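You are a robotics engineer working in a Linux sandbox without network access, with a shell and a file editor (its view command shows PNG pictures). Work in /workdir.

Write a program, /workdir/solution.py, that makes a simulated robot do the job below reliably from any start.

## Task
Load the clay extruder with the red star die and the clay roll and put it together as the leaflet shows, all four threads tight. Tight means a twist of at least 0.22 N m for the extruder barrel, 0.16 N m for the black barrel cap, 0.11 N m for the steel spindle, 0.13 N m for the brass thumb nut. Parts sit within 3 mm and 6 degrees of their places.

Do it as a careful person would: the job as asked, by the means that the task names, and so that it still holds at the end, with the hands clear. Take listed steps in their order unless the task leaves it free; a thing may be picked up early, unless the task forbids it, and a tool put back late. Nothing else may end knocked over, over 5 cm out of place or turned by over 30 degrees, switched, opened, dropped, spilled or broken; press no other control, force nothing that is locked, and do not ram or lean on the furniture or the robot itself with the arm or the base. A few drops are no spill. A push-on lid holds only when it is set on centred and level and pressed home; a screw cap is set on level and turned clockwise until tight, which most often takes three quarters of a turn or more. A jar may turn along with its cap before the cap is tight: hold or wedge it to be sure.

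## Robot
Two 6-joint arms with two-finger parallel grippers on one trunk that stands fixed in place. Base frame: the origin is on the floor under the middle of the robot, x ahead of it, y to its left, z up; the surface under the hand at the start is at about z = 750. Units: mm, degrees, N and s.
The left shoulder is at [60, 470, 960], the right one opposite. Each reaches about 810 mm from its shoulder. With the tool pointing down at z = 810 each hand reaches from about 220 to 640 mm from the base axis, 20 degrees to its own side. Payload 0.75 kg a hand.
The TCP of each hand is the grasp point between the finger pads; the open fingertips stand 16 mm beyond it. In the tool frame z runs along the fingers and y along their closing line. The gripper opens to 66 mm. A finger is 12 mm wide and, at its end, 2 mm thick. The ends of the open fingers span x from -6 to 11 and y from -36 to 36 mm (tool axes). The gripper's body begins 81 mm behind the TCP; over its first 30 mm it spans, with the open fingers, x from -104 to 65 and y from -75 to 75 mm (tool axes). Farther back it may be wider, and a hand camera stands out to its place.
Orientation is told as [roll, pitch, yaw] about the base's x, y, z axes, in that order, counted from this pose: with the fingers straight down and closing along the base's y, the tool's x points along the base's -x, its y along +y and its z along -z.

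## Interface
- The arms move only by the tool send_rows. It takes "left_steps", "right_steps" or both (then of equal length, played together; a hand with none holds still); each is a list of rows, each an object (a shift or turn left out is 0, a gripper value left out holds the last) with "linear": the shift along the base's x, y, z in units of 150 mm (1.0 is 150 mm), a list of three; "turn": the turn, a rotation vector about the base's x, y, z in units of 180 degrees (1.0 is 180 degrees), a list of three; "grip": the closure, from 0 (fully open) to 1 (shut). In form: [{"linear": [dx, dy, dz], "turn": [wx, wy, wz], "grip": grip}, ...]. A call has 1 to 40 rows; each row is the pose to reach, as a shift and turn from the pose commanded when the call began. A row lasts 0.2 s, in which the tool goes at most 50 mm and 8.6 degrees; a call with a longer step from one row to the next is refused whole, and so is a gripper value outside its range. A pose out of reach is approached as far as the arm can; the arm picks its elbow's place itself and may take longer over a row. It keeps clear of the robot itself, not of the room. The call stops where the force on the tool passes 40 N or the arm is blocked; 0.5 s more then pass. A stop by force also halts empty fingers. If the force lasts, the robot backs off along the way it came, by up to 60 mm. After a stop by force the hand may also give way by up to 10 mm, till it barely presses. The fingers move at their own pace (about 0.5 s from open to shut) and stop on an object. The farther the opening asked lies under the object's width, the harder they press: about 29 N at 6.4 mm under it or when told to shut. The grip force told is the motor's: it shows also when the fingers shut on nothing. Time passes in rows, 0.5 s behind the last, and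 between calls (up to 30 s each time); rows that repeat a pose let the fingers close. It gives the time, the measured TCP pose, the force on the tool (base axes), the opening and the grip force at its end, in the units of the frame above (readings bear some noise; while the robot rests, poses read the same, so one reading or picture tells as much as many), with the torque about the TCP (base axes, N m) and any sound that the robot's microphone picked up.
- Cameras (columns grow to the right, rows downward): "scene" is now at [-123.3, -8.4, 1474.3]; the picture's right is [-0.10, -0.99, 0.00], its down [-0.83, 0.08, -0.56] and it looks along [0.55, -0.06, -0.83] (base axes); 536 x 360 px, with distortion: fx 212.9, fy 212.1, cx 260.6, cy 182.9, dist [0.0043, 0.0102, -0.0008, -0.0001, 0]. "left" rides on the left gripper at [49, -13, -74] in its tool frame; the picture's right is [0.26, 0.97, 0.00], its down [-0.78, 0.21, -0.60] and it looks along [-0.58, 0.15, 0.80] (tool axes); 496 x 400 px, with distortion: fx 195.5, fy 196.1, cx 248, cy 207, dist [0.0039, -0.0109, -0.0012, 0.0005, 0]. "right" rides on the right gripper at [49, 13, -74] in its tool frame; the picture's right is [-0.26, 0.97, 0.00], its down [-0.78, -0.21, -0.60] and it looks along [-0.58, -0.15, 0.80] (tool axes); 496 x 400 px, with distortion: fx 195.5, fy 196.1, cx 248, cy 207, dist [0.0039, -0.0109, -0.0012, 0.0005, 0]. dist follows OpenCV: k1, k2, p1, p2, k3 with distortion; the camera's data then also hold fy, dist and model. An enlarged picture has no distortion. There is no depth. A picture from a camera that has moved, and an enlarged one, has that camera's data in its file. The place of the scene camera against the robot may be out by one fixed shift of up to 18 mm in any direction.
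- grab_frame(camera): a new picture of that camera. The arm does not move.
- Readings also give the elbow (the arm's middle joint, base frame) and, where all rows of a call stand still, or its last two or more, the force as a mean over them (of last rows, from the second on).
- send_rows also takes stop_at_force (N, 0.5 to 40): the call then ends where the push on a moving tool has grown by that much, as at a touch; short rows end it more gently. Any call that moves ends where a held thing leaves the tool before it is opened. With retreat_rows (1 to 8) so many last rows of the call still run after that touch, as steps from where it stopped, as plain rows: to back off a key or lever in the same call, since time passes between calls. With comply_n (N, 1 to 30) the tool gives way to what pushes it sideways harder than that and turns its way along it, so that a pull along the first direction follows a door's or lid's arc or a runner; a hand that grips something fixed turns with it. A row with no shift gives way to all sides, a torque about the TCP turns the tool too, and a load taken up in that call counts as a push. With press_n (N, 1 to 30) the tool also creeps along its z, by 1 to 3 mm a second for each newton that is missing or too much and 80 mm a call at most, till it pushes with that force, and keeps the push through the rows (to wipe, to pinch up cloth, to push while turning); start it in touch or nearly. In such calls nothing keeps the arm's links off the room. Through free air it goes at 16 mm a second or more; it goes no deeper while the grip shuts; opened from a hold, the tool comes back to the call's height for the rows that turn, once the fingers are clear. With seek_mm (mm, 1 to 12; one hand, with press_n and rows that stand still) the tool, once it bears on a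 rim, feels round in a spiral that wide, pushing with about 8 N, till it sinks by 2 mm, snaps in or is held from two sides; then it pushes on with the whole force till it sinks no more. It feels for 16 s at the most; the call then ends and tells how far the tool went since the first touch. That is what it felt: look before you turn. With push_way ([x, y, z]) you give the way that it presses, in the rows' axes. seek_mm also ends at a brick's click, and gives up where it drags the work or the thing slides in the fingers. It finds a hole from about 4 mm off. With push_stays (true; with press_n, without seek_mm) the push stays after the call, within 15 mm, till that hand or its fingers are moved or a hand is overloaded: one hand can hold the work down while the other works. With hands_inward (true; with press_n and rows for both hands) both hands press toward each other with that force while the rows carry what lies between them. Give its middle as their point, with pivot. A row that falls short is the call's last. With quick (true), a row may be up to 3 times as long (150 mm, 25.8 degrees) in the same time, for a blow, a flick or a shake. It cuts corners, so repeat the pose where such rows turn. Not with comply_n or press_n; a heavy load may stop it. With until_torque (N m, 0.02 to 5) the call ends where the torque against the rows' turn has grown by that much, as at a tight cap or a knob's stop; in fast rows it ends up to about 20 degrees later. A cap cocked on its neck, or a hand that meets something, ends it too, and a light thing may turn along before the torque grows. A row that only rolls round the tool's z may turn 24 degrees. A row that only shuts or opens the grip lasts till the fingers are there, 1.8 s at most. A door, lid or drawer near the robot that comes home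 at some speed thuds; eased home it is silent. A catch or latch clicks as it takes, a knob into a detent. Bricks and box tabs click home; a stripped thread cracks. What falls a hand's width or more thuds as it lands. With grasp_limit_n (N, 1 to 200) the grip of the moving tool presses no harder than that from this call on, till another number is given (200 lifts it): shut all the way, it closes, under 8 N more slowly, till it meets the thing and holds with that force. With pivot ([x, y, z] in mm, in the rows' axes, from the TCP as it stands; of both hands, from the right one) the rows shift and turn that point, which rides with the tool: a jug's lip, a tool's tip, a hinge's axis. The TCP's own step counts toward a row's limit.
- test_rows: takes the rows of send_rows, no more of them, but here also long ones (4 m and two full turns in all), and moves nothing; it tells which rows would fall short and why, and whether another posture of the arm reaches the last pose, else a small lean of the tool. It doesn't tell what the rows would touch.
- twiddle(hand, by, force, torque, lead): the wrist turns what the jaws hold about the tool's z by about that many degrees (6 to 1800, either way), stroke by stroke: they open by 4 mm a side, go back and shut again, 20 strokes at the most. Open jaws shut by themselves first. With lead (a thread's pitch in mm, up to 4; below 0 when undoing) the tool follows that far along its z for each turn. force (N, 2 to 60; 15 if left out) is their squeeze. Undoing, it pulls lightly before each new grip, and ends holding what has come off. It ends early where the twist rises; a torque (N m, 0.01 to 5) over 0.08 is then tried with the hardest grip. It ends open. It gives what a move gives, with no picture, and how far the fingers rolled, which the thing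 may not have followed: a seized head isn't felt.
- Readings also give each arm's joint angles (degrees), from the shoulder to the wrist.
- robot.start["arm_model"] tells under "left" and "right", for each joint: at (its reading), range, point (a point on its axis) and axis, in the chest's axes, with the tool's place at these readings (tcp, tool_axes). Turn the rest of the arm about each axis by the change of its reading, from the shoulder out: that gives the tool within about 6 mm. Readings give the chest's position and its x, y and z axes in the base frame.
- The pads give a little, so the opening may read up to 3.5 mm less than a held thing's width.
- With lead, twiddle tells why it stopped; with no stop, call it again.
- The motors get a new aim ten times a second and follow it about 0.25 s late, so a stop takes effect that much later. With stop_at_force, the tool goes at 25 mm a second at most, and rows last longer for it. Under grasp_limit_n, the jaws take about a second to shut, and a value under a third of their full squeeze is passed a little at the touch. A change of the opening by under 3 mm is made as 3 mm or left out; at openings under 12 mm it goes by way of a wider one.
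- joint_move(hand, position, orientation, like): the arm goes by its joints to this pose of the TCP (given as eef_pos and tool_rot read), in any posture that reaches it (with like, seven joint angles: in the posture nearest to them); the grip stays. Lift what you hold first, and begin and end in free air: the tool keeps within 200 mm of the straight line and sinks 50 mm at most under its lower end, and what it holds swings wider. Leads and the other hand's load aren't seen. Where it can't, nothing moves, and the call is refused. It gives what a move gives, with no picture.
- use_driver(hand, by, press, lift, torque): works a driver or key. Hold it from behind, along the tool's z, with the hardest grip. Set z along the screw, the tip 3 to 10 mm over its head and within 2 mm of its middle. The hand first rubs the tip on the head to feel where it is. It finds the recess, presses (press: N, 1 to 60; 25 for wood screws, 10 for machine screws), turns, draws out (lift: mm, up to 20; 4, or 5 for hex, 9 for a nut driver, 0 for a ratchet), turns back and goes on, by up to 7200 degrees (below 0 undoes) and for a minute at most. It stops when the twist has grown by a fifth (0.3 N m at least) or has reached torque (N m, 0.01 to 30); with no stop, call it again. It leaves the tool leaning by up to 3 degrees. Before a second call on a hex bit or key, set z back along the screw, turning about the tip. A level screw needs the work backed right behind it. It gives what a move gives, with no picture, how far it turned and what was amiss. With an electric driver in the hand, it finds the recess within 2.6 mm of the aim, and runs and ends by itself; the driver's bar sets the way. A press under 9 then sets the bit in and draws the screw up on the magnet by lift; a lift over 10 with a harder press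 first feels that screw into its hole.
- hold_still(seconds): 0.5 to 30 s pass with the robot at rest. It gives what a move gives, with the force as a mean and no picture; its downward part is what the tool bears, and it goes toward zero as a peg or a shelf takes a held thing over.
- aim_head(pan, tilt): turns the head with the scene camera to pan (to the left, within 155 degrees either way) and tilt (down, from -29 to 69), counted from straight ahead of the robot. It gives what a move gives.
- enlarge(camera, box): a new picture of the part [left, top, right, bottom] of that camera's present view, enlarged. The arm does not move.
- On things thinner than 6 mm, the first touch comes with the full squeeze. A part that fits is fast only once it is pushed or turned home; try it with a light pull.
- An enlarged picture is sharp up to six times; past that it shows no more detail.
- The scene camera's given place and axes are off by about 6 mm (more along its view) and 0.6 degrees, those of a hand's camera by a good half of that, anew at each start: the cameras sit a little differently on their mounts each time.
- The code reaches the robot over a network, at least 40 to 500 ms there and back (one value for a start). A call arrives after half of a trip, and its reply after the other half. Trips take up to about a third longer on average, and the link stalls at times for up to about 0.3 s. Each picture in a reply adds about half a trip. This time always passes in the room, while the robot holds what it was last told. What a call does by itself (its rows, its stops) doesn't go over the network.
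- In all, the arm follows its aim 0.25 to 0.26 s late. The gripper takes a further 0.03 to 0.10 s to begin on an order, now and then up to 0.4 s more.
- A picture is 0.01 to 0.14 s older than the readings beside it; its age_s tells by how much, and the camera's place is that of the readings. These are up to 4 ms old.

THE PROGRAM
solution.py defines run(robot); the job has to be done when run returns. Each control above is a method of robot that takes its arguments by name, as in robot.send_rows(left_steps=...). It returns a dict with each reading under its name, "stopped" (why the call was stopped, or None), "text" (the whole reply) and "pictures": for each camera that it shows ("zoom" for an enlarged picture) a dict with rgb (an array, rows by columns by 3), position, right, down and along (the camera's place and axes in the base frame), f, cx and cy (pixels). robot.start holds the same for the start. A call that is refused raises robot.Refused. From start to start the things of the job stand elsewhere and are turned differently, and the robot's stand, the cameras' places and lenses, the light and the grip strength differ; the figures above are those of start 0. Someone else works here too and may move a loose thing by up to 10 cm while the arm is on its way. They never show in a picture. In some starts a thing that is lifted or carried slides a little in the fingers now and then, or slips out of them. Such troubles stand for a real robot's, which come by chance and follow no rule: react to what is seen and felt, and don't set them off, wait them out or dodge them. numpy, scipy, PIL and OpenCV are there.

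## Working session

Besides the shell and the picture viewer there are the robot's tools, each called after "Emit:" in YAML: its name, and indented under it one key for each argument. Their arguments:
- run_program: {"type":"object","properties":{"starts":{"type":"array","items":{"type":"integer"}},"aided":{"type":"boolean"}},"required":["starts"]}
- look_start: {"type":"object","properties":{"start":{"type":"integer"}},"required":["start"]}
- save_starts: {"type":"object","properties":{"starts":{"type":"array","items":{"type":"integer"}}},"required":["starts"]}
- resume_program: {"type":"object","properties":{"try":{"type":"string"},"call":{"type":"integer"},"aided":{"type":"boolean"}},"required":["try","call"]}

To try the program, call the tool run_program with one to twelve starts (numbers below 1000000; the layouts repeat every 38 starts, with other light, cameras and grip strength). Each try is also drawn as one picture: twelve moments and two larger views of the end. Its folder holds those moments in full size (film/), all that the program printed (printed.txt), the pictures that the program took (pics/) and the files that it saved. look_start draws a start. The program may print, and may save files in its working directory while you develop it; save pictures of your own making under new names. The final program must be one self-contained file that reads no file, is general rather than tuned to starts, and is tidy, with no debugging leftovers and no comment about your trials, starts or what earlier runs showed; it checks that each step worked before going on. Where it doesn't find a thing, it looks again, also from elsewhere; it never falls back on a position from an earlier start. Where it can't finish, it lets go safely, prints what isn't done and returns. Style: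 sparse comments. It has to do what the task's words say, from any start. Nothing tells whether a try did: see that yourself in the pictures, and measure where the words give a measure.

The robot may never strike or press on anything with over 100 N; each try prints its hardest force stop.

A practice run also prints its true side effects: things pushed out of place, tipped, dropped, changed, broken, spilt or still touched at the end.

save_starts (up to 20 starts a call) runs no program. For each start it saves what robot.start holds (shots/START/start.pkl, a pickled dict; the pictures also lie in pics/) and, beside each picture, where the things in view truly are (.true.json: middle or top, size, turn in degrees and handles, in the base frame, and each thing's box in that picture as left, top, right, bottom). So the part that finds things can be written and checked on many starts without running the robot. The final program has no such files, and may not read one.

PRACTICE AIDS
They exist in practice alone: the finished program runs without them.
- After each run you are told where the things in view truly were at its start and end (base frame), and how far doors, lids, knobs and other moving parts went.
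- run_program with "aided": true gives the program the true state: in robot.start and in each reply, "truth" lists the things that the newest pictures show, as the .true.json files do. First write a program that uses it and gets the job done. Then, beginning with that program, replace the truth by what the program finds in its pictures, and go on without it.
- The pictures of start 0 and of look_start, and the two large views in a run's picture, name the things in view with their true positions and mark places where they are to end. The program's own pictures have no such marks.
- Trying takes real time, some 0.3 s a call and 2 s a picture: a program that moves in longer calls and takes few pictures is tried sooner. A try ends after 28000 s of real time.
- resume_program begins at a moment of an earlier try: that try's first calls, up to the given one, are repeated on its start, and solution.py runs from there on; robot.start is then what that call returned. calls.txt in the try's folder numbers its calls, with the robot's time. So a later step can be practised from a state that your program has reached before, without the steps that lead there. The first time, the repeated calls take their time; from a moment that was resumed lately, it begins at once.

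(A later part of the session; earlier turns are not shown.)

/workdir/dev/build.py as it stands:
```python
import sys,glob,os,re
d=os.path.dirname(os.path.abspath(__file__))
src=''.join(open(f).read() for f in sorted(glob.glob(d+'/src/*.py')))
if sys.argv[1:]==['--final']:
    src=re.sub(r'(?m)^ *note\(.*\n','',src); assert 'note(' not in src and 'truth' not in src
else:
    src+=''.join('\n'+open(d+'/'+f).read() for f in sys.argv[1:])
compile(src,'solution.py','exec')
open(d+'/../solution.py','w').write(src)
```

```bash
cd /workdir/dev; cat src/10_robot.py; cat src/50_room.py
```

```text
# ---------------------------------------------------------------- robot

class Link:
    """Passes calls to the robot and keeps the newest readings."""

    def __init__(self, robot):
        self.robot = robot
        self.state = dict(robot.start)

    def call(self, name, **arguments):
        try:
            reply = getattr(self.robot, name)(**arguments)
        except self.robot.Refused as refusal:
            raise Trouble(f"{name} was refused: {refusal}") from refusal
        self.state.update(reply)
        return reply

    def shoot(self, camera, box=None):
        if box is None:
            return self.call("grab_frame", camera=camera)["pictures"][camera]
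        return self.call("enlarge", camera=camera, box=[int(v) for v in box])["pictures"]["zoom"]


class View:
    """A picture with its lens and its place."""

    def __init__(self, shot):
        self.rgb = np.ascontiguousarray(shot["rgb"][..., :3])
        self.size = np.array(self.rgb.shape[1::-1])
        self.focal = np.array([shot["f"], shot.get("fy", shot["f"])], float)
        self.centre = np.array([shot["cx"], shot["cy"]], float)
        self.dist = shot.get("dist")
        u, _, v = np.linalg.svd(np.stack([shot["right"], shot["down"], shot["along"]], 1))
        self.told = pose(shot["position"])
        self.told[:3, :3] = u @ v
        self.pose = self.told

    @property
    def eye(self):
        return self.pose[:3, 3]

    def project(self, points):
        d = (np.asarray(points, float) - self.eye) @ self.pose[:3, :3]
        xy = d[..., :2] / np.maximum(d[..., 2:], 1e-3)
        if self.dist is not None:
            k1, k2, p1, p2, k3 = self.dist
            x, y = np.moveaxis(np.clip(xy, -3, 3), -1, 0)
            r = x * x + y * y
            gain = r * (k1 + r * (k2 + r * k3))
            bent = np.stack([x * gain + 2 * p1 * x * y + p2 * (r + 2 * x * x),
                             y * gain + 2 * p2 * x * y + p1 * (r + 2 * y * y)], -1)
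            xy = xy + bent * (r < 4)[..., None]
        return xy * self.focal + self.centre

    def ray(self, uv):
        """The way that a pixel looks, leaving distortion aside."""
        return self.pose[:3, :3] @ np.r_[(uv - self.centre) / self.focal, 1]

    def margin(self, uv):
        return np.minimum(uv, self.size - 1 - uv).min(-1)

    def sample(self, uv, image=None):
        grid = np.clip(uv, -9, 9999).astype(np.float32)
        image = self.rgb if image is None else image
        return cv2.remap(image, grid[..., 0], grid[..., 1], cv2.INTER_LINEAR, borderMode=cv2.BORDER_REPLICATE)


class Camera:
    """Wide and enlarged pictures of one camera."""

    def __init__(self, link, name):
        self.link, self.name = link, name
        self.lens = View(link.robot.start["pictures"][name])

    def wide(self):
        self.lens = View(self.link.shoot(self.name))
        self.lens.pose = self.camera_now()
        return copy.copy(self.lens)

    def close_up(self, points, most=6.0):
        """An enlarged picture that takes in these points, or None if they are out of view."""
        self.lens.pose = self.camera_now()
        uv, size = self.lens.project(points), self.lens.size
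        low, high = np.clip(uv.min(0), 0, size), np.clip(uv.max(0), 0, size)
        if (high - low).min() < 2:
            return None
        half = size / 2 * np.clip(((high - low) / size).max(), 1 / most, 0.8)
        middle = np.clip((low + high) / 2, half, size - half)
        view = View(self.link.shoot(self.name, np.r_[middle - half, middle + half]))
        view.pose = self.camera_now()
        return view


class Head(Camera):
    def __init__(self, link):
        super().__init__(link, "scene")
        self.correction = np.eye(4)

    def camera_now(self):
        return self.correction @ self.lens.told


class Arm(Camera):
    """One arm with its camera. Poses and joint angles are true ones: the readings plus fitted errors."""

    LEAST_STEP = np.array([0.04, 0.06, 0.08, 0.03, 0.03, 0.1])
    FRICTION = np.array([0.25, 0.27, 0.17, 0.08, 0.08, 0.15])
    ERROR_SPREAD = np.array([2, 1, 1, 4, 4, 4, 0.4, 0.4, 0.4, 4, 4, 4, 12, 12, 5, 0.8])
    OPEN = 66.0

    def __init__(self, link, name):
        super().__init__(link, name)
        self.side = 1 if name == "left" else -1
        self.mount = inv(self.told_pose()) @ self.lens.told
        self.errors = np.zeros(16)
        self.sightings = []
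        self.slack, self.bias = np.zeros(6), np.zeros(6)
        self.aim = self.told_pose()
        self.held = None
        self.home = inverse(self.side, shift(300, 470 * self.side, 1040) @ TOOL_DOWN)[0]
        self.trail = [self.home]

    def reading(self, what):
        return np.array(self.link.state[f"{self.name}_{what}"], float)

    def told_pose(self):
        T = pose(self.reading("eef_pos"))
        T[:3, :3] = Rotation.from_euler("xyz", self.reading("tool_rot"), degrees=True).as_matrix()
        return T @ TOOL_DOWN

    def told_joints(self):
        near = np.delete(self.reading("joint angles"), 2)
        q = nearest_posture(self.side, self.told_pose(), near)
        return near if np.isnan(q).any() else q

    @property
    def joints(self):
        return self.told_joints() + self.errors[:6]

    @property
    def tool(self):
        return self.tool_at(self.joints)

    @property
    def width(self):
        return float(self.reading("gripper_width"))

    @property
    def parked(self):
        return np.abs(self.joints - self.home).max() < 8

    @property
    def carried(self):
        """The pose of what the hand holds."""
        return self.tool @ inv(self.held.tool)

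    def load(self):
        """Points of what the hand holds, in the tool frame."""
        if self.held is None:
            return None
        shape = self.held.kind.shape
        return carry(inv(self.held.tool), np.r_[shape.corners, shape.edges[::4, :3]])

    def base(self, errors=None):
        errors = self.errors if errors is None else errors
        return nudged(np.eye(4), errors[12:15], (0, 0, errors[15]), about=shoulder(self.side))

    def tool_at(self, q):
        return self.base() @ forward(self.side, q)

    def postures(self, T):
        return inverse(self.side, inv(self.base()) @ T)

    def posture_near(self, T, near):
        return nearest_posture(self.side, inv(self.base()) @ T, near)

    def camera_at(self, told_joints, errors):
        tool = self.base(errors) @ forward(self.side, told_joints + errors[:6])
        return tool @ nudged(self.mount, errors[9:12], errors[6:9])

    def camera_now(self):
        return self.camera_at(self.told_joints(), self.errors)

    def learn(self, seen, weight):
        """Fits joint offsets, camera mount and base shift to the places where the camera found itself."""
        self.sightings.append((self.told_joints(), seen, weight))
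        joints, places, weights = (np.array(column) for column in zip(*self.sightings))

        def misfit(errors):
            T = self.camera_at(joints, errors)
            turn = Rotation.from_matrix(places[:, :3, :3] @ T[:, :3, :3].transpose(0, 2, 1))
            gap = np.c_[turn.as_rotvec(degrees=True), places[:, :3, 3] - T[:, :3, 3]]
            return np.r_[np.einsum("nij,nj->ni", weights, gap).ravel(), errors / self.ERROR_SPREAD]

        self.errors = least_squares(misfit, self.errors, loss="soft_l1", f_scale=2.0).x

    def command(self, told, slack):
        """The joint commands under which the arm rests there, each joint led by its friction."""
        sag = droop(self.side, told)
        return told - sag + (self.FRICTION + 0.37 * np.abs(sag)) * slack + self.bias

    def strain(self):
        """How far each joint's command lies beyond the one that would just hold it where it is."""
        told = self.told_joints()
        return np.nan_to_num(nearest_posture(self.side, self.aim, told) - self.command(told, self.slack))

    def follow(self, path, **options):
        """Plays joint waypoints; a plain number among them is an opening for the fingers."""
        at, slack, last = self.told_joints(), np.zeros(6), self.aim
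        rows = []
        for q in path:
            if np.isscalar(q):
                rows += [(last, {"grip": float(np.clip(1 - q / self.OPEN, 0, 1))})] * 2
                continue
            q = q - self.errors[:6]
            moves = np.abs(q - at) > self.LEAST_STEP
            slack, at = np.where(moves, np.sign(q - at), slack), np.where(moves, q, at)
            T = forward(self.side, self.command(at, slack))
            gap, turn = T[:3, 3] - last[:3, 3], turn_between(last, T)
            count = int(max(norm(gap) / 45, norm(turn) / 8.4)) + 1
            rows += [(nudged(last, gap * k / count, turn * k / count), {}) for k in range(1, count + 1)]
            last, self.slack = T, slack
        for batch in np.array_split(np.arange(len(rows)), (len(rows) + 39) // 40):
            origin, self.aim = self.aim, rows[batch[-1]][0]
            steps = [{"linear": list((T - origin)[:3, 3] / 150), "turn": list(turn_between(origin, T) / 180), **grip}
                     for T, grip in (rows[k] for k in batch)]
            self.check(self.link.call("send_rows", **{f"{self.name}_steps": steps}, **options))

    def check(self, reply):
        if reply["stopped"]:
            self.aim, self.slack = forward(self.side, self.command(self.told_joints(), 0)), np.zeros(6)
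            raise Trouble(f"the {self.name} arm: {reply['stopped']}")

    def relax(self):
        """Stops pushing on whatever the hand touches."""
        self.follow([self.joints] * 2)

    def line_path(self, T, q, step, about=None):
        """Joint waypoints that carry a point of the tool straight to where pose T puts it."""
        here = self.tool_at(q)
        about = np.zeros(3) if about is None else about
        start = carry(here, about)
        gap, turn = carry(T, about) - start, turn_between(here, T)
        count = int(np.ceil(max(norm(gap) / step, norm(turn) / 5, 1)))
        path = []
        for part in np.arange(1, count + 1) / count:
            q = self.posture_near(nudged(here, gap * part, turn * part, start), q)
            if np.isnan(q).any():
                raise Trouble(f"the {self.name} arm cannot reach that far")
            path.append(q)
        return path

    def line(self, T, step=20.0):
        self.follow(self.line_path(T, self.joints, step))

    def trace(self, poses):
        """Goes through poses close to the present one, a row for each."""
        self.follow([self.line_path(T, self.joints, 99)[-1] for T in poses])

    def settle(self, T, within, tip=(0, 0, 0), upright=0.2):
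        """Brings a point of the tool to its place by as few joints as will do; the height counts less."""
        scale = np.diag([1, 1, upright])
        for _ in range(5):
            q = self.joints

            def gap(joints):
                now = self.tool_at(joints)
                return np.r_[scale @ (carry(T, tip) - carry(now, tip)), 0.7 * turn_between(now, T)]

            left = gap(q)
            if norm(left) < within:
                break
            J = np.array([left - gap(q + 0.1 * d) for d in np.eye(6)]).T / 0.1
            for free in ([3, 4, 5], [0, 3, 4, 5], [0, 2, 3, 4, 5], [0, 1, 2, 3, 4, 5]):
                A = J[:, free]
                step = np.zeros(6)
                step[free] = np.linalg.solve(A.T @ A + 0.01 * np.eye(len(free)), A.T @ left)
                if norm(left - J @ step) < 0.7 * within:
                    break
            count = int(np.ceil(max(norm(left[:3]) / 15, norm(left[3:]) / 3)))
            path = [q + step * k / count for k in range(1, count + 1)]
            self.follow(path + path[-1:])
            note("   settle", left[:3], step, self.joints - q, self.bias)
            self.bias = np.clip(self.bias + 0.3 * self.strain() * np.abs(self.slack), -0.8, 0.8)
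        return norm(scale @ (carry(T, tip) - carry(self.tool, tip)))

    def swing(self, q, halvings=4):
        """Goes to a posture by the joints, in pieces if need be."""
        start, told = self.told_joints(), q - self.errors[:6]
        where = forward(self.side, np.linspace(start, told, 13))[:, :3, 3]
        bulge = norm(where - np.linspace(where[0], where[-1], 13)).max()
        if not halvings or (bulge < 170 and where[:, 2].min() > where[[0, -1], 2].min() - 35):
            slack = np.where(np.abs(told - start) > 0.5, np.sign(told - start), 0)
            self.bias *= 0.7
            T = forward(self.side, self.command(told, slack)) @ TOOL_DOWN
            try:
                reply = self.link.call(
                    "joint_move", hand=self.name, position=list(T[:3, 3]), like=list(np.insert(told, 2, 0.0)),
                    orientation=list(Rotation.from_matrix(T[:3, :3]).as_euler("xyz", degrees=True)))
            except Trouble:
                if not halvings:
                    raise
            else:
                self.slack, self.aim = slack, T @ TOOL_DOWN
                return self.check(reply)
        between = (self.joints + q) / 2
        between[4] = np.copysign(max(abs(between[4]), 8), between[4])
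        self.swing(between, halvings - 1)
        self.swing(q, halvings - 1)

    def grip(self, width, **options):
        self.follow([width], **options)

    def rest(self, seconds=0.5):
        self.check(self.link.call("hold_still", seconds=seconds))


# ---------------------------------------------------------------- what is in the way

def loft(near, far):
    """Corners between two rectangles, each (x0, x1, y0, y1, z)."""
    return np.array([[(x, y, r[4]) for x in r[:2] for y in r[2:4]] for r in (near, far)], float).reshape(8, 3)


def lattice(corners, step):
    """Points over the faces of a loft."""
    box = corners.reshape(2, 2, 2, 3)
    counts = [int(norm(np.diff(box, axis=k)).max() / step) + 2 for k in range(3)]
    t = np.stack(np.meshgrid(*(np.linspace(0, 1, n) for n in counts)), -1).reshape(-1, 3)
    t = t[((t == 0) | (t == 1)).any(1)]
    a, b, c = (np.c_[1 - t[:, k], t[:, k]] for k in range(3))
    return np.einsum("ni,nj,nk,ijkd->nd", a, b, c, box)


FINGER_CUTS = (-3.5, 8.5, 0, 2, 16), (-11, 19, 1.5, 13, -30), (-13, 27, 4, 24, -42), (-19, 40, 7, 25, -81)
FINGER_LOFTS = [loft(near, far) for near, far in zip(FINGER_CUTS, FINGER_CUTS[1:])]
BODY_LOFTS = [loft((-30, 35, -75, 75, -81), (-30, 35, -75, 75, -125)),
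              loft((-106, -30, -32, 32, -81), (-114, -30, -34, 34, -155)),
              loft((35, 66, -35, 35, -66), (35, 70, -35, 35, -115)),
              loft((-40, 40, -42, 42, -125), (-35, 35, -35, 35, -235))]
FINGERS = [Solid([corners * [1, side, 1] for corners in FINGER_LOFTS]) for side in (1, -1)]
BODY = Solid(BODY_LOFTS)
FINGER_POINTS = np.concatenate([lattice(corners, step) for corners, step in zip(FINGER_LOFTS, (9, 20, 22))])
BODY_POINTS = np.concatenate([lattice(corners, 30) for corners in BODY_LOFTS])
FOREARM_SOLID = Solid([block_corners(-32, 32, -32, 32, -30, FOREARM)])
PLATFORM = Solid([block_corners(-360, 126, -700, 700, -360, -123)])
BOARD_SOCKET = Solid([drum_corners(13, 0, 16)])
LEAFLET_FOOT = Shape([], [(0, 2, -210, 210, 0, 45)],
                     [segment((0, y, 0), end) for y in (-210, 210) for end in ((0, 0, 0), (0, y, 70))], rims=False)
LEAFLET = Solid([loft((-12, 200, -218, 218, 0), (118, 200, -218, 218, 272))])


def finger_screens(tool, width):
    return [(finger, tool @ shift(y=side * width / 2)) for finger, side in zip(FINGERS, (1, -1))]


def hand_points(width):
    """Points over the gripper in the tool frame, and the room that each needs."""
    finger = FINGER_POINTS + [0, width / 2, 0]
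    points = np.r_[finger, finger * [1, -1, 1], BODY_POINTS]
    return points, np.minimum(0.08 * (FINGER_TIP - points[:, 2]), 10)


class Room:
    """The furniture and the places of the things."""

    def __init__(self, frame, arms):
        self.frame, self.arms = frame, arms
        self.ground = [(Solid([block_corners(-200, 900, -900, 900, -90, TABLE_Z - BOARD_Z)]), frame),
                       (Solid([block_corners(-160, 160, -400, 400, -20, 0)]), frame)]
        self.fixed = [(BOARD_SOCKET, frame @ shift(100, -260))]
        self.places = {}

    def terraces(self):
        """The raised flats on which things can lie, each the pose of its top and its half sizes."""
        stand = [(self.places[STAND] @ shift(z=12), (77, 57))] if STAND in self.places else []
        return [(self.frame, BOARD_HALF)] + stand

    def clearance(self, shape, T, moves=np.zeros((1, 3))):
        """How high a thing hovers after each of the moves."""
        points = carry(T, np.r_[shape.edges[::2, :3], shape.corners]) + moves[:, None]
        floor = np.full(points.shape[:2], TABLE_Z)
        for top, half in self.terraces():
            floor[(np.abs(carry(inv(top), points)[..., :2]) < half).all(-1)] = top[2, 3]
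        return (points[..., 2] - floor).min(1)

    def edge_near(self, point, within):
        """A pose on the nearest edge of a terrace with its x toward the drop, if an edge is that near."""
        nearest = (within, None)
        for top, half in self.terraces():
            local = carry(inv(top), point)[:2]
            beyond = np.abs(local) - half
            outward = np.sign(local) * np.eye(2)[beyond.argmax()]
            edge = top @ shift(*(local - beyond.max() * outward)) @ spin(2, heading(outward))
            nearest = min(nearest, (abs(beyond.max()), edge), key=first)
        return nearest[1]

    def tipped(self, poses, spot, within, tilts):
        """These poses tipped over an edge near the spot."""
        edge = self.edge_near(spot, within)
        return [] if edge is None else [nudged(T, turn=edge[:3, 1] * tilt, about=spot) for T in poses for tilt in tilts]

    def things(self, but=()):
        return [(kind.shape, T) for kind, T in self.places.items() if kind not in but]

    def obstacles(self, arm, but=(), parked=False):
        left, right = (carry(each.base(), shoulder(each.side)) for each in self.arms)
        platform = pose((left + right) / 2, (0, 0, heading(left - right) - 90))
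        solids = self.ground + self.fixed + self.things(but) + [(PLATFORM, platform)]
        for other in self.arms:
            if other is not arm and not parked:
                solids += finger_screens(other.tool, other.width) + [(BODY, other.tool)]
                solids.append((FOREARM_SOLID, other.base() @ links(other.side, other.joints)[1]))
        return solids

    @staticmethod
    def gaps(points, needs, solids, most=30.0):
        """The least room to spare for each set of points."""
        spare = np.full(points.shape[:-1], most)
        for solid, T in solids:
            local = carry(inv(T), points)
            near = ((local > solid.corners.min(0) - most) & (local < solid.corners.max(0) + most)).all(-1)
            if near.any():
                spare[near] = np.minimum(spare[near], solid.gap(local[near]))
        return (spare - needs).min(-1)

    def arm_gaps(self, arm, q, width, solids, load=None):
        _, elbow, wrist, tool = (arm.base() @ T for T in links(arm.side, np.atleast_2d(q)))
        points, needs = hand_points(width)
        if load is not None:
            points, needs = np.r_[points, load], np.r_[needs, np.zeros(len(load))]
        points = np.einsum("nij,pj->npi", tool[:, :3, :3], points) + tool[:, None, :3, 3]
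        forearm = np.stack([wrist[:, :3, 3] * (1 - t) + elbow[:, :3, 3] * t for t in (0.2, 0.4, 0.6)], 1)
        return np.minimum(self.gaps(points, needs, solids), self.gaps(forearm, 30.0, solids, 60.0))

    def passable(self, arm, a, b, ends, margin):
        """Whether the arm can swing from a to b; it may pass closer to things near the ends of its whole way."""
        q = np.r_[ends, np.linspace(a, b, int(np.max(np.abs(b - a) / [1.5, 1.5, 1.5, 4, 4, 7])) + 2)]
        gaps, where = self.arm_gaps(arm, q, arm.width, self.obstacles(arm), arm.load()), forward(arm.side, q)[:, :3, 3]
        wanted = np.minimum(*(gaps[k] - 1.5 + margin / 140 * norm(where - where[k]) for k in (0, 1)))
        return (gaps >= np.minimum(wanted, margin)).all()

    def route(self, arm, goal):
        """Postures by which the arm gets there without touching anything."""
        ends = np.array([arm.joints, goal])
        if self.passable(arm, *ends, ends, 14):
            return [goal]
        stops = np.array([q for end in (*ends, ends.mean(0)) for q in self.postures_above(arm, end)])
        wrists_kept = [np.c_[stops[:, :3], np.tile(end[3:], (len(stops), 1))] for end in ends]
        stops = np.concatenate([stops, arm.trail[-6:], *wrists_kept])
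        stops = np.r_[ends, np.unique(stops[within_limits(stops) & (np.abs(stops[:, 4]) > 5)], axis=0)]
        gaps = self.arm_gaps(arm, stops, arm.width, self.obstacles(arm), arm.load())
        for margin in (14, 6):
            free = stops[gaps >= min(gaps[:2].min(), margin)]
            way = shortest_way(np.abs(free[:, None] - free) @ [3, 3, 3, 1, 1, 0.5] + 40,
                               lambda a, b: self.passable(arm, free[a], free[b], ends, margin))
            if way:
                return free[way]
        raise Trouble(f"no free way for the {arm.name} arm")

    @staticmethod
    def postures_above(arm, q):
        tool = arm.tool_at(q)
        back = unit((shoulder(arm.side) - tool[:3, 3]) * [1, 1, 0])
        for lift in (8, 18, 32):
            yield q - [0, lift, 0, 0, 0, 0]
        for up, away, aside in ((50, 0, 0), (50, 60, 0), (120, 30, 0), (130, 130, 0), (230, 80, 0),
                                (40, 40, 80), (40, 40, -80)):
            yield arm.posture_near(nudged(tool, up * UP + away * back + aside * np.cross(UP, back)), q)
        yield np.r_[q[0], arm.home[1:]]


def shortest_way(lengths, passable):
    """The nodes that lead from node 0 to node 1; an edge is tested only when it is needed."""
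    checked = set()
    for _ in range(500):
        distances, nexts = dijkstra(lengths, indices=1, return_predecessors=True)
        if np.isinf(distances[0]):
            break
        way = [0]
        while way[-1] != 1:
            way.append(nexts[way[-1]])
        for a, b in zip(way, way[1:]):
            if (a, b) not in checked and not passable(a, b):
                lengths[a, b] = lengths[b, a] = np.inf
                break
            checked.add((a, b))
        else:
            return way[1:]
    return None


def within_limits(q, margin=3.0):
    with np.errstate(invalid="ignore"):
        return ((q > JOINT_LOW + margin) & (q < JOINT_HIGH - margin)).all(-1)
```

```bash
cd /workdir/dev; cat src/40_parts.py; cat t21.py; cat t15.py; cat hooks.py dev.py; cat sum.sh
```

```text
# ---------------------------------------------------------------- the parts, each with z up as assembled

class Grip:
    """The fingers close along the part's y, on its point (x, 0, height), and their tips reach beyond that point."""

    def __init__(self, width, height, reach, pitch, x=0.0, cost=0.0, frame=np.eye(4), play=16):
        self.width, self.pitch, self.cost = width, pitch, cost
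        self.opening = min(Arm.OPEN, width + play)
        self.kind = None
        self.tool = (frame @ shift(x, 0, height) @ spin(1, pitch) @ TOOL_DOWN
                     @ shift(-2.5 * abs(np.sin(np.radians(pitch))), 0, reach - FINGER_TIP))

    def measured(self, tool, place):
        """This grip as it has come out."""
        grip = copy.copy(self)
        grip.tool = inv(place) @ tool
        return grip

    def slip(self, other):
        """How far the part moves from this grip to the other."""
        corners = self.kind.shape.corners
        return norm(carry(self.tool @ inv(other.tool), corners) - corners).max()

    def fits(self, width):
        return abs(width - self.width + 1.2) < 2.8


class Kind:
    """A part. Rests are the tilts at which it lies, shaky ones those at which it may land after a fall.

    Spare grips serve only to move it to a handier spot."""

    def __init__(self, name, shape, colour, rests, grips=(), spare=(), period=0, squeeze=200.0, shaky=()):
        self.name, self.shape, self.colour = name, shape, colour
        self.grips, self.spare = [*grips, *spare], spare
        self.period, self.squeeze = period, squeeze
        self.rests = [self.resting(tilt) for tilt in (*rests, *shaky)]
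        self.firm_rests = self.rests[:len(rests)]
        self.turns = spin(2, np.arange(0, 360, period or 15))
        for grip in self.grips:
            grip.kind = self

    def lyings(self, spot, rests):
        """Poses with the middle at that spot, turned every way."""
        turns = [spin(2, yaw) @ rest for rest in rests for yaw in (
            [0] if self.upright(rest) else np.arange(0, self.period or 360, 6))]
        return [pose(spot - carry(T, self.shape.middle)) @ T for T in turns]

    def distance(self, A, B):
        return norm(carry(A, self.shape.middle) - carry(B, self.shape.middle))

    def upright(self, T):
        """Whether this is a round thing that stands on an end."""
        return abs(T[2, 2]) > 0.99 and not self.period

    def resting(self, tilt):
        T = spin(1, tilt) @ pose(-self.shape.middle)
        return shift(z=-carry(T, self.shape.corners)[:, 2].min()) @ T


def grips(width, height, reach, pitches, cost=0.0, x=0.0, best=0):
    """A fan of grips; leaning ones sit higher, so that the fingertips stay level."""
    return [Grip(width, height + 3 * abs(np.sin(np.radians(2 * pitch))), reach, pitch, x,
                 cost + abs(abs(pitch) - best) / 30) for pitch in pitches]


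def from_below(width, height):
    """Grips on a part that is upside down; the leaning ones can lay it on its side."""
    return [Grip(width, height, 5, pitch, cost=3) for pitch in (132, -141, 180)]


FINGER_TIP = 16.0
FROM_ABOVE = (0, -15, 15, -28, 28, -40, -52)
LEANING = (-28, -40, -52)
ACROSS = (-90, 90, -75, 75, -60, 60, -105, 105, -120, 120)
SLANTING = (-45, 45, -135, 135)

STAND = Kind("stand", Shape(
    [(20, 62, 74), (7, 12, 52, 49), (7, 12, 52, -49)],
    [(-79.6, 79.6, -60, 60, 0, 12), (-59.7, 59.7, -28, 28, 52, 62), (28, 34, -40.5, 40.5, 12, 17),
     (-34, -28, -40.5, 40.5, 12, 17), (-34, 34, 40.5, 46, 12, 19.5)],
    [circle(11.7, 74), circle(10.2, 72.5)], 2), "green", [0], period=360)
DIE = Kind("red star die", Shape([(18.6, 8, 18), (9.6, 0, 8)]), "red", [0, 180, 90, 42],
           grips(37, 14, 5, FROM_ABOVE), grips(37, 13, 7, ACROSS, 2, best=90) + from_below(37, 10))
BARREL = Kind("barrel", Shape([(26, 0, 26), (18, 26, 92)], marks=[circle(20.9, 0), circle(14.7, 92)]), "grey",
              [97, 0, 180], grips(36, 50, 10, ACROSS, best=80) + grips(36, 72, 10, ACROSS, 0.7, best=80)
              + grips(36, 78, 10, FROM_ABOVE, 0.5) + grips(36, 66, 5, SLANTING + (-90, 90), 3, best=90))
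CLAY = Kind("clay roll", Shape([(13.9, 2, 54), (12, 0, 56)], marks=[circle(12, 0), circle(12, 56)], rims=False),
            "clay", [0, 90], grips(28, 48, 6, FROM_ABOVE) + grips(28, 38, 8, ACROSS, 1, best=75), squeeze=4.0)
PISTON = Kind("piston", Shape([(14.5, 0, 12), (7, 12, 24)]), "brass", [0, 90, 112, 180],
              grips(14, 19, 5, (0, -15, 15, 28)) + grips(14, 19.5, 5, LEANING, x=2.5),
              grips(29, 7, 7, ACROSS, 2, best=90) + grips(29, 5, 7, LEANING, 2, best=90) + from_below(29, 5))
CAP = Kind("barrel cap", Shape([(23.9, 0, 33), (10.9, 33, 40)], [], [circle(6.8, 40), circle(18.8, 0)], 0.8), "black",
           [0, 90, 180], grips(48, 22, 9, FROM_ABOVE) + grips(48, 18, 10, ACROSS, 2, best=90), from_below(48, 18))
SPINDLE = Kind("spindle", Shape([(4.5, 0, 37), (14.9, 37, 49), (5.6, 49, 59), (2.9, 59, 72)]), "grey", [90, -90],
               grips(30, 43, 8, ACROSS + SLANTING, best=75),
               grips(30, 43, 8, (-38, 38, -142, 142), 2, best=75)
               + grips(9, 27, 6, (-90, 90, -65, 65, -115, 115), 7, best=90)
               + [Grip(12, 12, 3, 0, cost=2, frame=shift(z=43) @ spin(0, side), play=30) for side in (-90, 90)],
               shaky=(117.5, 74.5))
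HANDLE = Kind("handle bar", Shape([], [(-55, 55, -11, 11, 0, 12.3)], [rectangle(-5.4, 5.4, -5.4, 5.4, 12.3)], 1.2),
              "orange", [0], [grip for pitches, cost, x in (
                  ((0, -15, 15, 28, 34), 0, 0), ((-28,), 1, 0), ((28, 34), 1.5, -18), ((34,), 3, -32), ((-40,), 4, -18),
                  ((-40, -52), 6, -32), ((-52,), 9, -42)) for grip in grips(22, 7, 5, pitches, cost, x)], period=180)
NUT = Kind("thumb nut", Shape([(13.2, 0, 13)], marks=[circle(3.3, 13), circle(4.5, 0)]), "brass", [0, 90, 180],
           grips(27, 7.5, 5, FROM_ABOVE), grips(27, 6.5, 7, ACROSS, 2, best=90) + from_below(27, 4))
SLIDE = Kind("catch slide", Shape([], [(-55.2, 55.2, -27, 27, 0, 16.3)], [rectangle(-51.2, 51.2, -23, 23, 16)], 2.4),
             "white", [0], [grip for pitches, cost in (((-28, -40), 0), ((-46,), 1), ((-52,), 4))
                            for grip in grips(54, 10.5, 5, pitches, cost, -46)],
             grips(54, 9, 5, FROM_ABOVE), period=180)
BLUE_DIE = Kind("blue die", DIE.shape, "blue", [0])
YELLOW_DIE = Kind("yellow die", DIE.shape, "yellow", [0])
BLADES = grips(0, 0, 0, FROM_ABOVE)
BRIDGE = Solid([STAND.shape.pieces[k] for k in (0, 1, 2, 4)])
SQUARE_CORNERS, SQUARE_EDGES = tapered_square((4.9, 49), (4.9, 58), (3.1, 60.6))
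SQUARE = detail(Solid([SQUARE_CORNERS, drum_corners(2.9, 59, 72)]),
                Shape([], [(-5, 5, -5, 5, 49, 61)], SQUARE_EDGES, rims=False))
LOOKALIKES = {PISTON: NUT, NUT: PISTON}
LOOSE = (SLIDE, HANDLE, BLUE_DIE, YELLOW_DIE, DIE, CLAY, CAP, BARREL, NUT, PISTON, SPINDLE)
def run(robot):
    h=Job(robot); h.get_ready(); step=STEPS[6]
    note('start',truth(h,HANDLE))
    def get(_):
        h.free_hands(); h.tried=[]
        return h.fetch(step)
    arm=retrying(get,range(3)); note('got',truth(h,HANDLE,arm.name))
    for gap in (0,3):
        F=h.board.frame; ways=[]
        for y in range(-330,331,30):
            P=F@pose((-160-11-13,y,-10),(0,0,90))
            pts=carry(P,HANDLE.shape.corners)[None]
            if h.room.gaps(carry(P,HANDLE.shape.skin)[None],0,h.room.things([HANDLE]),60.)[0]>25:
                s=h.pickings(arm,arm.held,P)
                if s: ways.append((s.cost,s,P))
        _,s,P=min(ways,key=first); h.put_down(s); note('put',truth(h,HANDLE,arm.name))
        tool=P@shift(y=22)@shift(z=4)@BLADES[0].tool
        tool=min((tool,P@shift(y=22)@shift(z=4)@spin(2,180)@BLADES[0].tool),key=lambda T:awkwardness(arm.postures(T)).min())
        arm.grip(0); q=arm.postures(nudged(tool,30*UP)); h.go(arm,q[awkwardness(q).argmin()]); arm.line(tool,5); arm.settle(tool,1.2,upright=0.8)
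        arm.trace([nudged(tool,x*F[:3,0]) for x in list(range(0,24-gap,1))+[23-gap]*3]); arm.line(nudged(tool,15*F[:3,0]+30*UP)); h.park(arm)
        h.link.shoot('scene'); b=h.link.truth['extruder ware board']
        note('pushed',truth(h,HANDLE),'gap',carry(inv(F),truth_pose(h.link,h.board,NAMES[HANDLE])[:3,3]))
        h.sighted={}; h.room.places[HANDLE]=P@shift(y=-13)
        arm=retrying(get,range(3)); note('got',truth(h,HANDLE,arm.name))
    h.free_hands()
_sc=Hands.scrape_clear
def _s(self,kind):
    _sc(self,kind); self.make_way(self.head); note('scraped',truth(self,kind),carry(inv(self.board.frame),truth_pose(self.link,self.board,NAMES[kind])[:3,3]))
Hands.scrape_clear=_s
import traceback
_note=note
def note(*a):
    if a[0]=='TROUBLE': a=a+('/'.join(f"{f.name}" for f in traceback.extract_tb(a[1].__traceback__)[2:]),type(a[1]).__name__)
    _note(*a)
_init,_finish,_ready=Job.__init__,Job.finish,Job.get_ready
def _i(self,robot): JOB[0]=self; _init(self,robot)
def _f(self,step):
    note('absent',step.kind,self.seen_in_place(step)[0])
    _finish(self,step); save(self,step.kind.name.split()[-1])
def _g(self): _ready(self); save(self,'start')
Job.__init__,Job.finish,Job.get_ready=_i,_f,_g
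_run=run
def run(robot):
    _run(robot); h=JOB[0]; note('END',*[truth(h,s.kind) for s in STEPS])
import pickle, time, os
np.set_printoptions(precision=2,suppress=True,linewidth=200)
_LOG=open('log.txt','w')
def log(*a):
    print(*[round(x,2) if isinstance(x,float) else x for x in a],file=_LOG,flush=True)
_call=Link.call
def _c(self,name,**k):
    self.count=getattr(self,'count',0)+1
    r=_call(self,name,**k)
    if 'truth' in r:
        self.truth=getattr(self,'truth',{t['name']:t for t in self.robot.start.get('truth',[])}); self.truth.update({t['name']:t for t in r['truth']})
    if r.get('stopped') or name in('twiddle',): log('   #',self.count,name,'stopped:',r.get('stopped'))
    extra=[l for l in r['text'].split('\n') if not l.startswith(('left_','right_','chest','head','time_s','taken')) and 'times;' not in l and 'stops so far' not in l and not l.startswith('stopped') and 'joints allow' not in l]
    if extra: log('   #',self.count,name,extra)
    return r
Link.call=_c
def _gs(self):
    d=dict(self.__dict__); d.pop('robot'); d['state']={k:v for k,v in d['state'].items() if k!='pictures'}; return d
Link.__getstate__=_gs
class _P(pickle.Pickler):
    def persistent_id(self,o):
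        if isinstance(o,(Kind,Solid)): return next((n for n,v in globals().items() if v is o and n.isupper()),None)
        return o.__name__ if isinstance(o,type) and globals().get(o.__name__) is o else None
    def reducer_override(self,o):
        t=type(o)
        if not isinstance(o,(type,tuple)) and globals().get(t.__name__) is t and t.__module__==__name__:
            st=o.__getstate__(); return (object.__new__,(t,),st)
        return NotImplemented
def dump(o,n):
    with open(n,'wb') as f: _P(f).dump(o)
def load(n):
    u=type('U',(pickle.Unpickler,),{'persistent_load':lambda s,i:globals()[i]})(open(n,'rb')); return u.load()
def resume(robot,f):
    st=load(f); link=st[0]; link.robot=robot; link.state.update(robot.start); link.count=getattr(link,'count',0)
    return st
def truth_pose(link,board,name):
    b=link.truth['extruder ware board']; t=link.truth[name]
    W=board.frame@inv(pose([b['centre'][0],b['centre'][1],760],(0,0,b['yaw']+90)))
    return W@pose(t['centre'],(0,0,t['yaw']))
def overlay(view,items,scale=1,screens=()):
    im=cv2.resize(view.rgb,None,fx=scale,fy=scale,interpolation=cv2.INTER_CUBIC)
    for k,(shape,T) in enumerate(items):
        uv=drawn(shape,T,view,screens)[1]
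        for p in (uv+.5)*scale-.5: cv2.circle(im,(int(p[0]*16),int(p[1]*16)),18,[(0,255,255),(255,0,255),(0,255,0)][k%3],-1,cv2.LINE_AA,4)
    return im
NAMES={STAND:'extruder stand',DIE:'red star die',BARREL:'extruder barrel',CLAY:'red clay roll',PISTON:'brass piston',CAP:'black barrel cap',SPINDLE:'steel spindle',HANDLE:'orange handle bar',NUT:'brass thumb nut',SLIDE:'white catch slide',BLUE_DIE:'blue round die',YELLOW_DIE:'yellow square die'}
JOB=[None]; PICS=[0]; _SV=[]
def true_place(link,board,kind):
    t=link.truth[NAMES[kind]]; T=truth_pose(link,board,NAMES[kind])
    if kind is SLIDE: T=T@spin(2,90)
    tilt=t.get('tilt',0)
    if tilt>60: T=T@spin(1,-tilt if kind is SPINDLE else tilt)
    return T@pose(-kind.shape.middle)
def truth(h,kind,cam='scene'):
    if not h.link.robot.start.get('truth'): return ''
    h.link.truth.pop(NAMES[kind],None); h.link.shoot(cam); t=h.link.truth.get(NAMES[kind]); s=h.link.truth['extruder stand']
    return 'unseen' if t is None else f"T({t['centre'][0]-s['centre'][0]:.0f},{t['centre'][1]-s['centre'][1]:.0f}) z{t['foot_top_z'][0]-760:.0f}-{t['foot_top_z'][1]-760:.0f} yaw{t['yaw']:.0f} tilt{t['tilt']}"
def note(*a):
    h=JOB[0]
    if a[0]=='survey':
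        k,sc,T=a[1:]; d=''
        if T is not None and NAMES[k] in getattr(h.link,'truth',{}):
            e=norm((carry(T,k.shape.middle)-carry(true_place(h.link,h.board,k),k.shape.middle))); d=f'[{e:.0f}]' if e>4 else ''
        _SV.append(f"{k.name.split()[-1][:3]}{sc:.2f}{d}"); return
    if _SV: log('survey',*_SV); _SV.clear()
    log(f"{getattr(h.link,'count',0)}|{h.link.state['time_s']:.0f}" if h else '',*[x.name if isinstance(x,Kind) else x for x in a])
def snap(view,items,tag,screens=()):
    cv2.imwrite(f'v{PICS[0]:03d}_{tag}.jpg',overlay(view,items,screens=screens)[...,::-1]); PICS[0]+=1
import sys
_look,_find=Hands.look,Look.find
def _l(self,camera,kind,*a,**k):
    L=_look(self,camera,kind,*a,**k); L.kind=kind; L.n=PICS[0]; PICS[0]+=1; L.by=sys._getframe(1).f_code.co_name; L.finds=[]
    v=copy.copy(L.view); L.plain=v
    if L.by in('find_square','seen_in_place'): cv2.imwrite(f'v{L.n:03d}_{kind.name.split()[-1]}.jpg',v.rgb[...,::-1]); dump((v,L.screens,kind,L.by,L.across,L.axes,[],dict(self.room.places)),f'v{L.n:03d}.pkl')
    L.places=dict(self.room.places)
    return L
def _fi(L,shape,guesses,span,spread):
    s,T=_find(L,shape,guesses,span,spread)
    if hasattr(L,'n'):
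        kind=next(k for k in (L.kind,*NAMES) if k.shape is shape)
        note('look',f'v{L.n}',kind,round(s,2),*(['wide'] if len(guesses)>20 else [turn_between(guesses[0],T).round(1)]),(carry(T,shape.middle)-carry(guesses[0],shape.middle)).round(1))
        L.finds.append((kind,np.array(guesses[:40]),span,spread,s,T))
        best=max(L.finds,key=lambda f:f[4])
        cv2.imwrite(f'v{L.n:03d}_{L.kind.name.split()[-1]}.jpg',overlay(L.view,[(best[0].shape,best[5])],screens=L.screens)[...,::-1])
        dump((L.plain,L.screens,L.kind,L.by,L.across,L.axes,L.finds,L.places),f'v{L.n:03d}.pkl')
    return s,T
Hands.look,Look.find=_l,_fi
_Sinit=Survey.__init__
def _si(self,room,view,wood):
    _Sinit(self,room,view,wood); cv2.imwrite(f'v{PICS[0]:03d}_survey.jpg',view.rgb[...,::-1]); dump((copy.copy(view).__dict__.__class__({k:v for k,v in view.__dict__.items() if k not in('shading','fields')}),wood,room.frame,list(room.fixed),dict(room.places),list(JOB[0].built) if JOB[0] else [],getattr(JOB[0].link,'truth',None) if JOB[0] else None),f's{PICS[0]:03d}.pkl'); PICS[0]+=1
Survey.__init__=_si
def save(h,name): dump((h.link,h),name+'.pkl'); note('SAVED',name)
def cont(robot,f):
    h=resume(robot,'/workdir/runs/'+f+'.pkl')[1]; JOB[0]=h; return h
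#!/bin/bash
# sum.sh RUNPREFIX : troubles and end line of every start
cd /workdir/runs; for d in $1_start*; do echo "== $d $(tail -1 $d/printed.txt | cut -c1-60)"; grep -E "TROUBLE" $d/log.txt | cut -c1-150 | sed 's/; the commanded.*one//' | head -${N:-12}; done
```

```bash
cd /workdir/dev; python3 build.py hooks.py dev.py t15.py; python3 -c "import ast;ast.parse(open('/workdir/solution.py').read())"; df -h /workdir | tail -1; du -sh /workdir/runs
```

```text
/dev/vda        252G   48G   34G  59% /
47G	/workdir/runs
```

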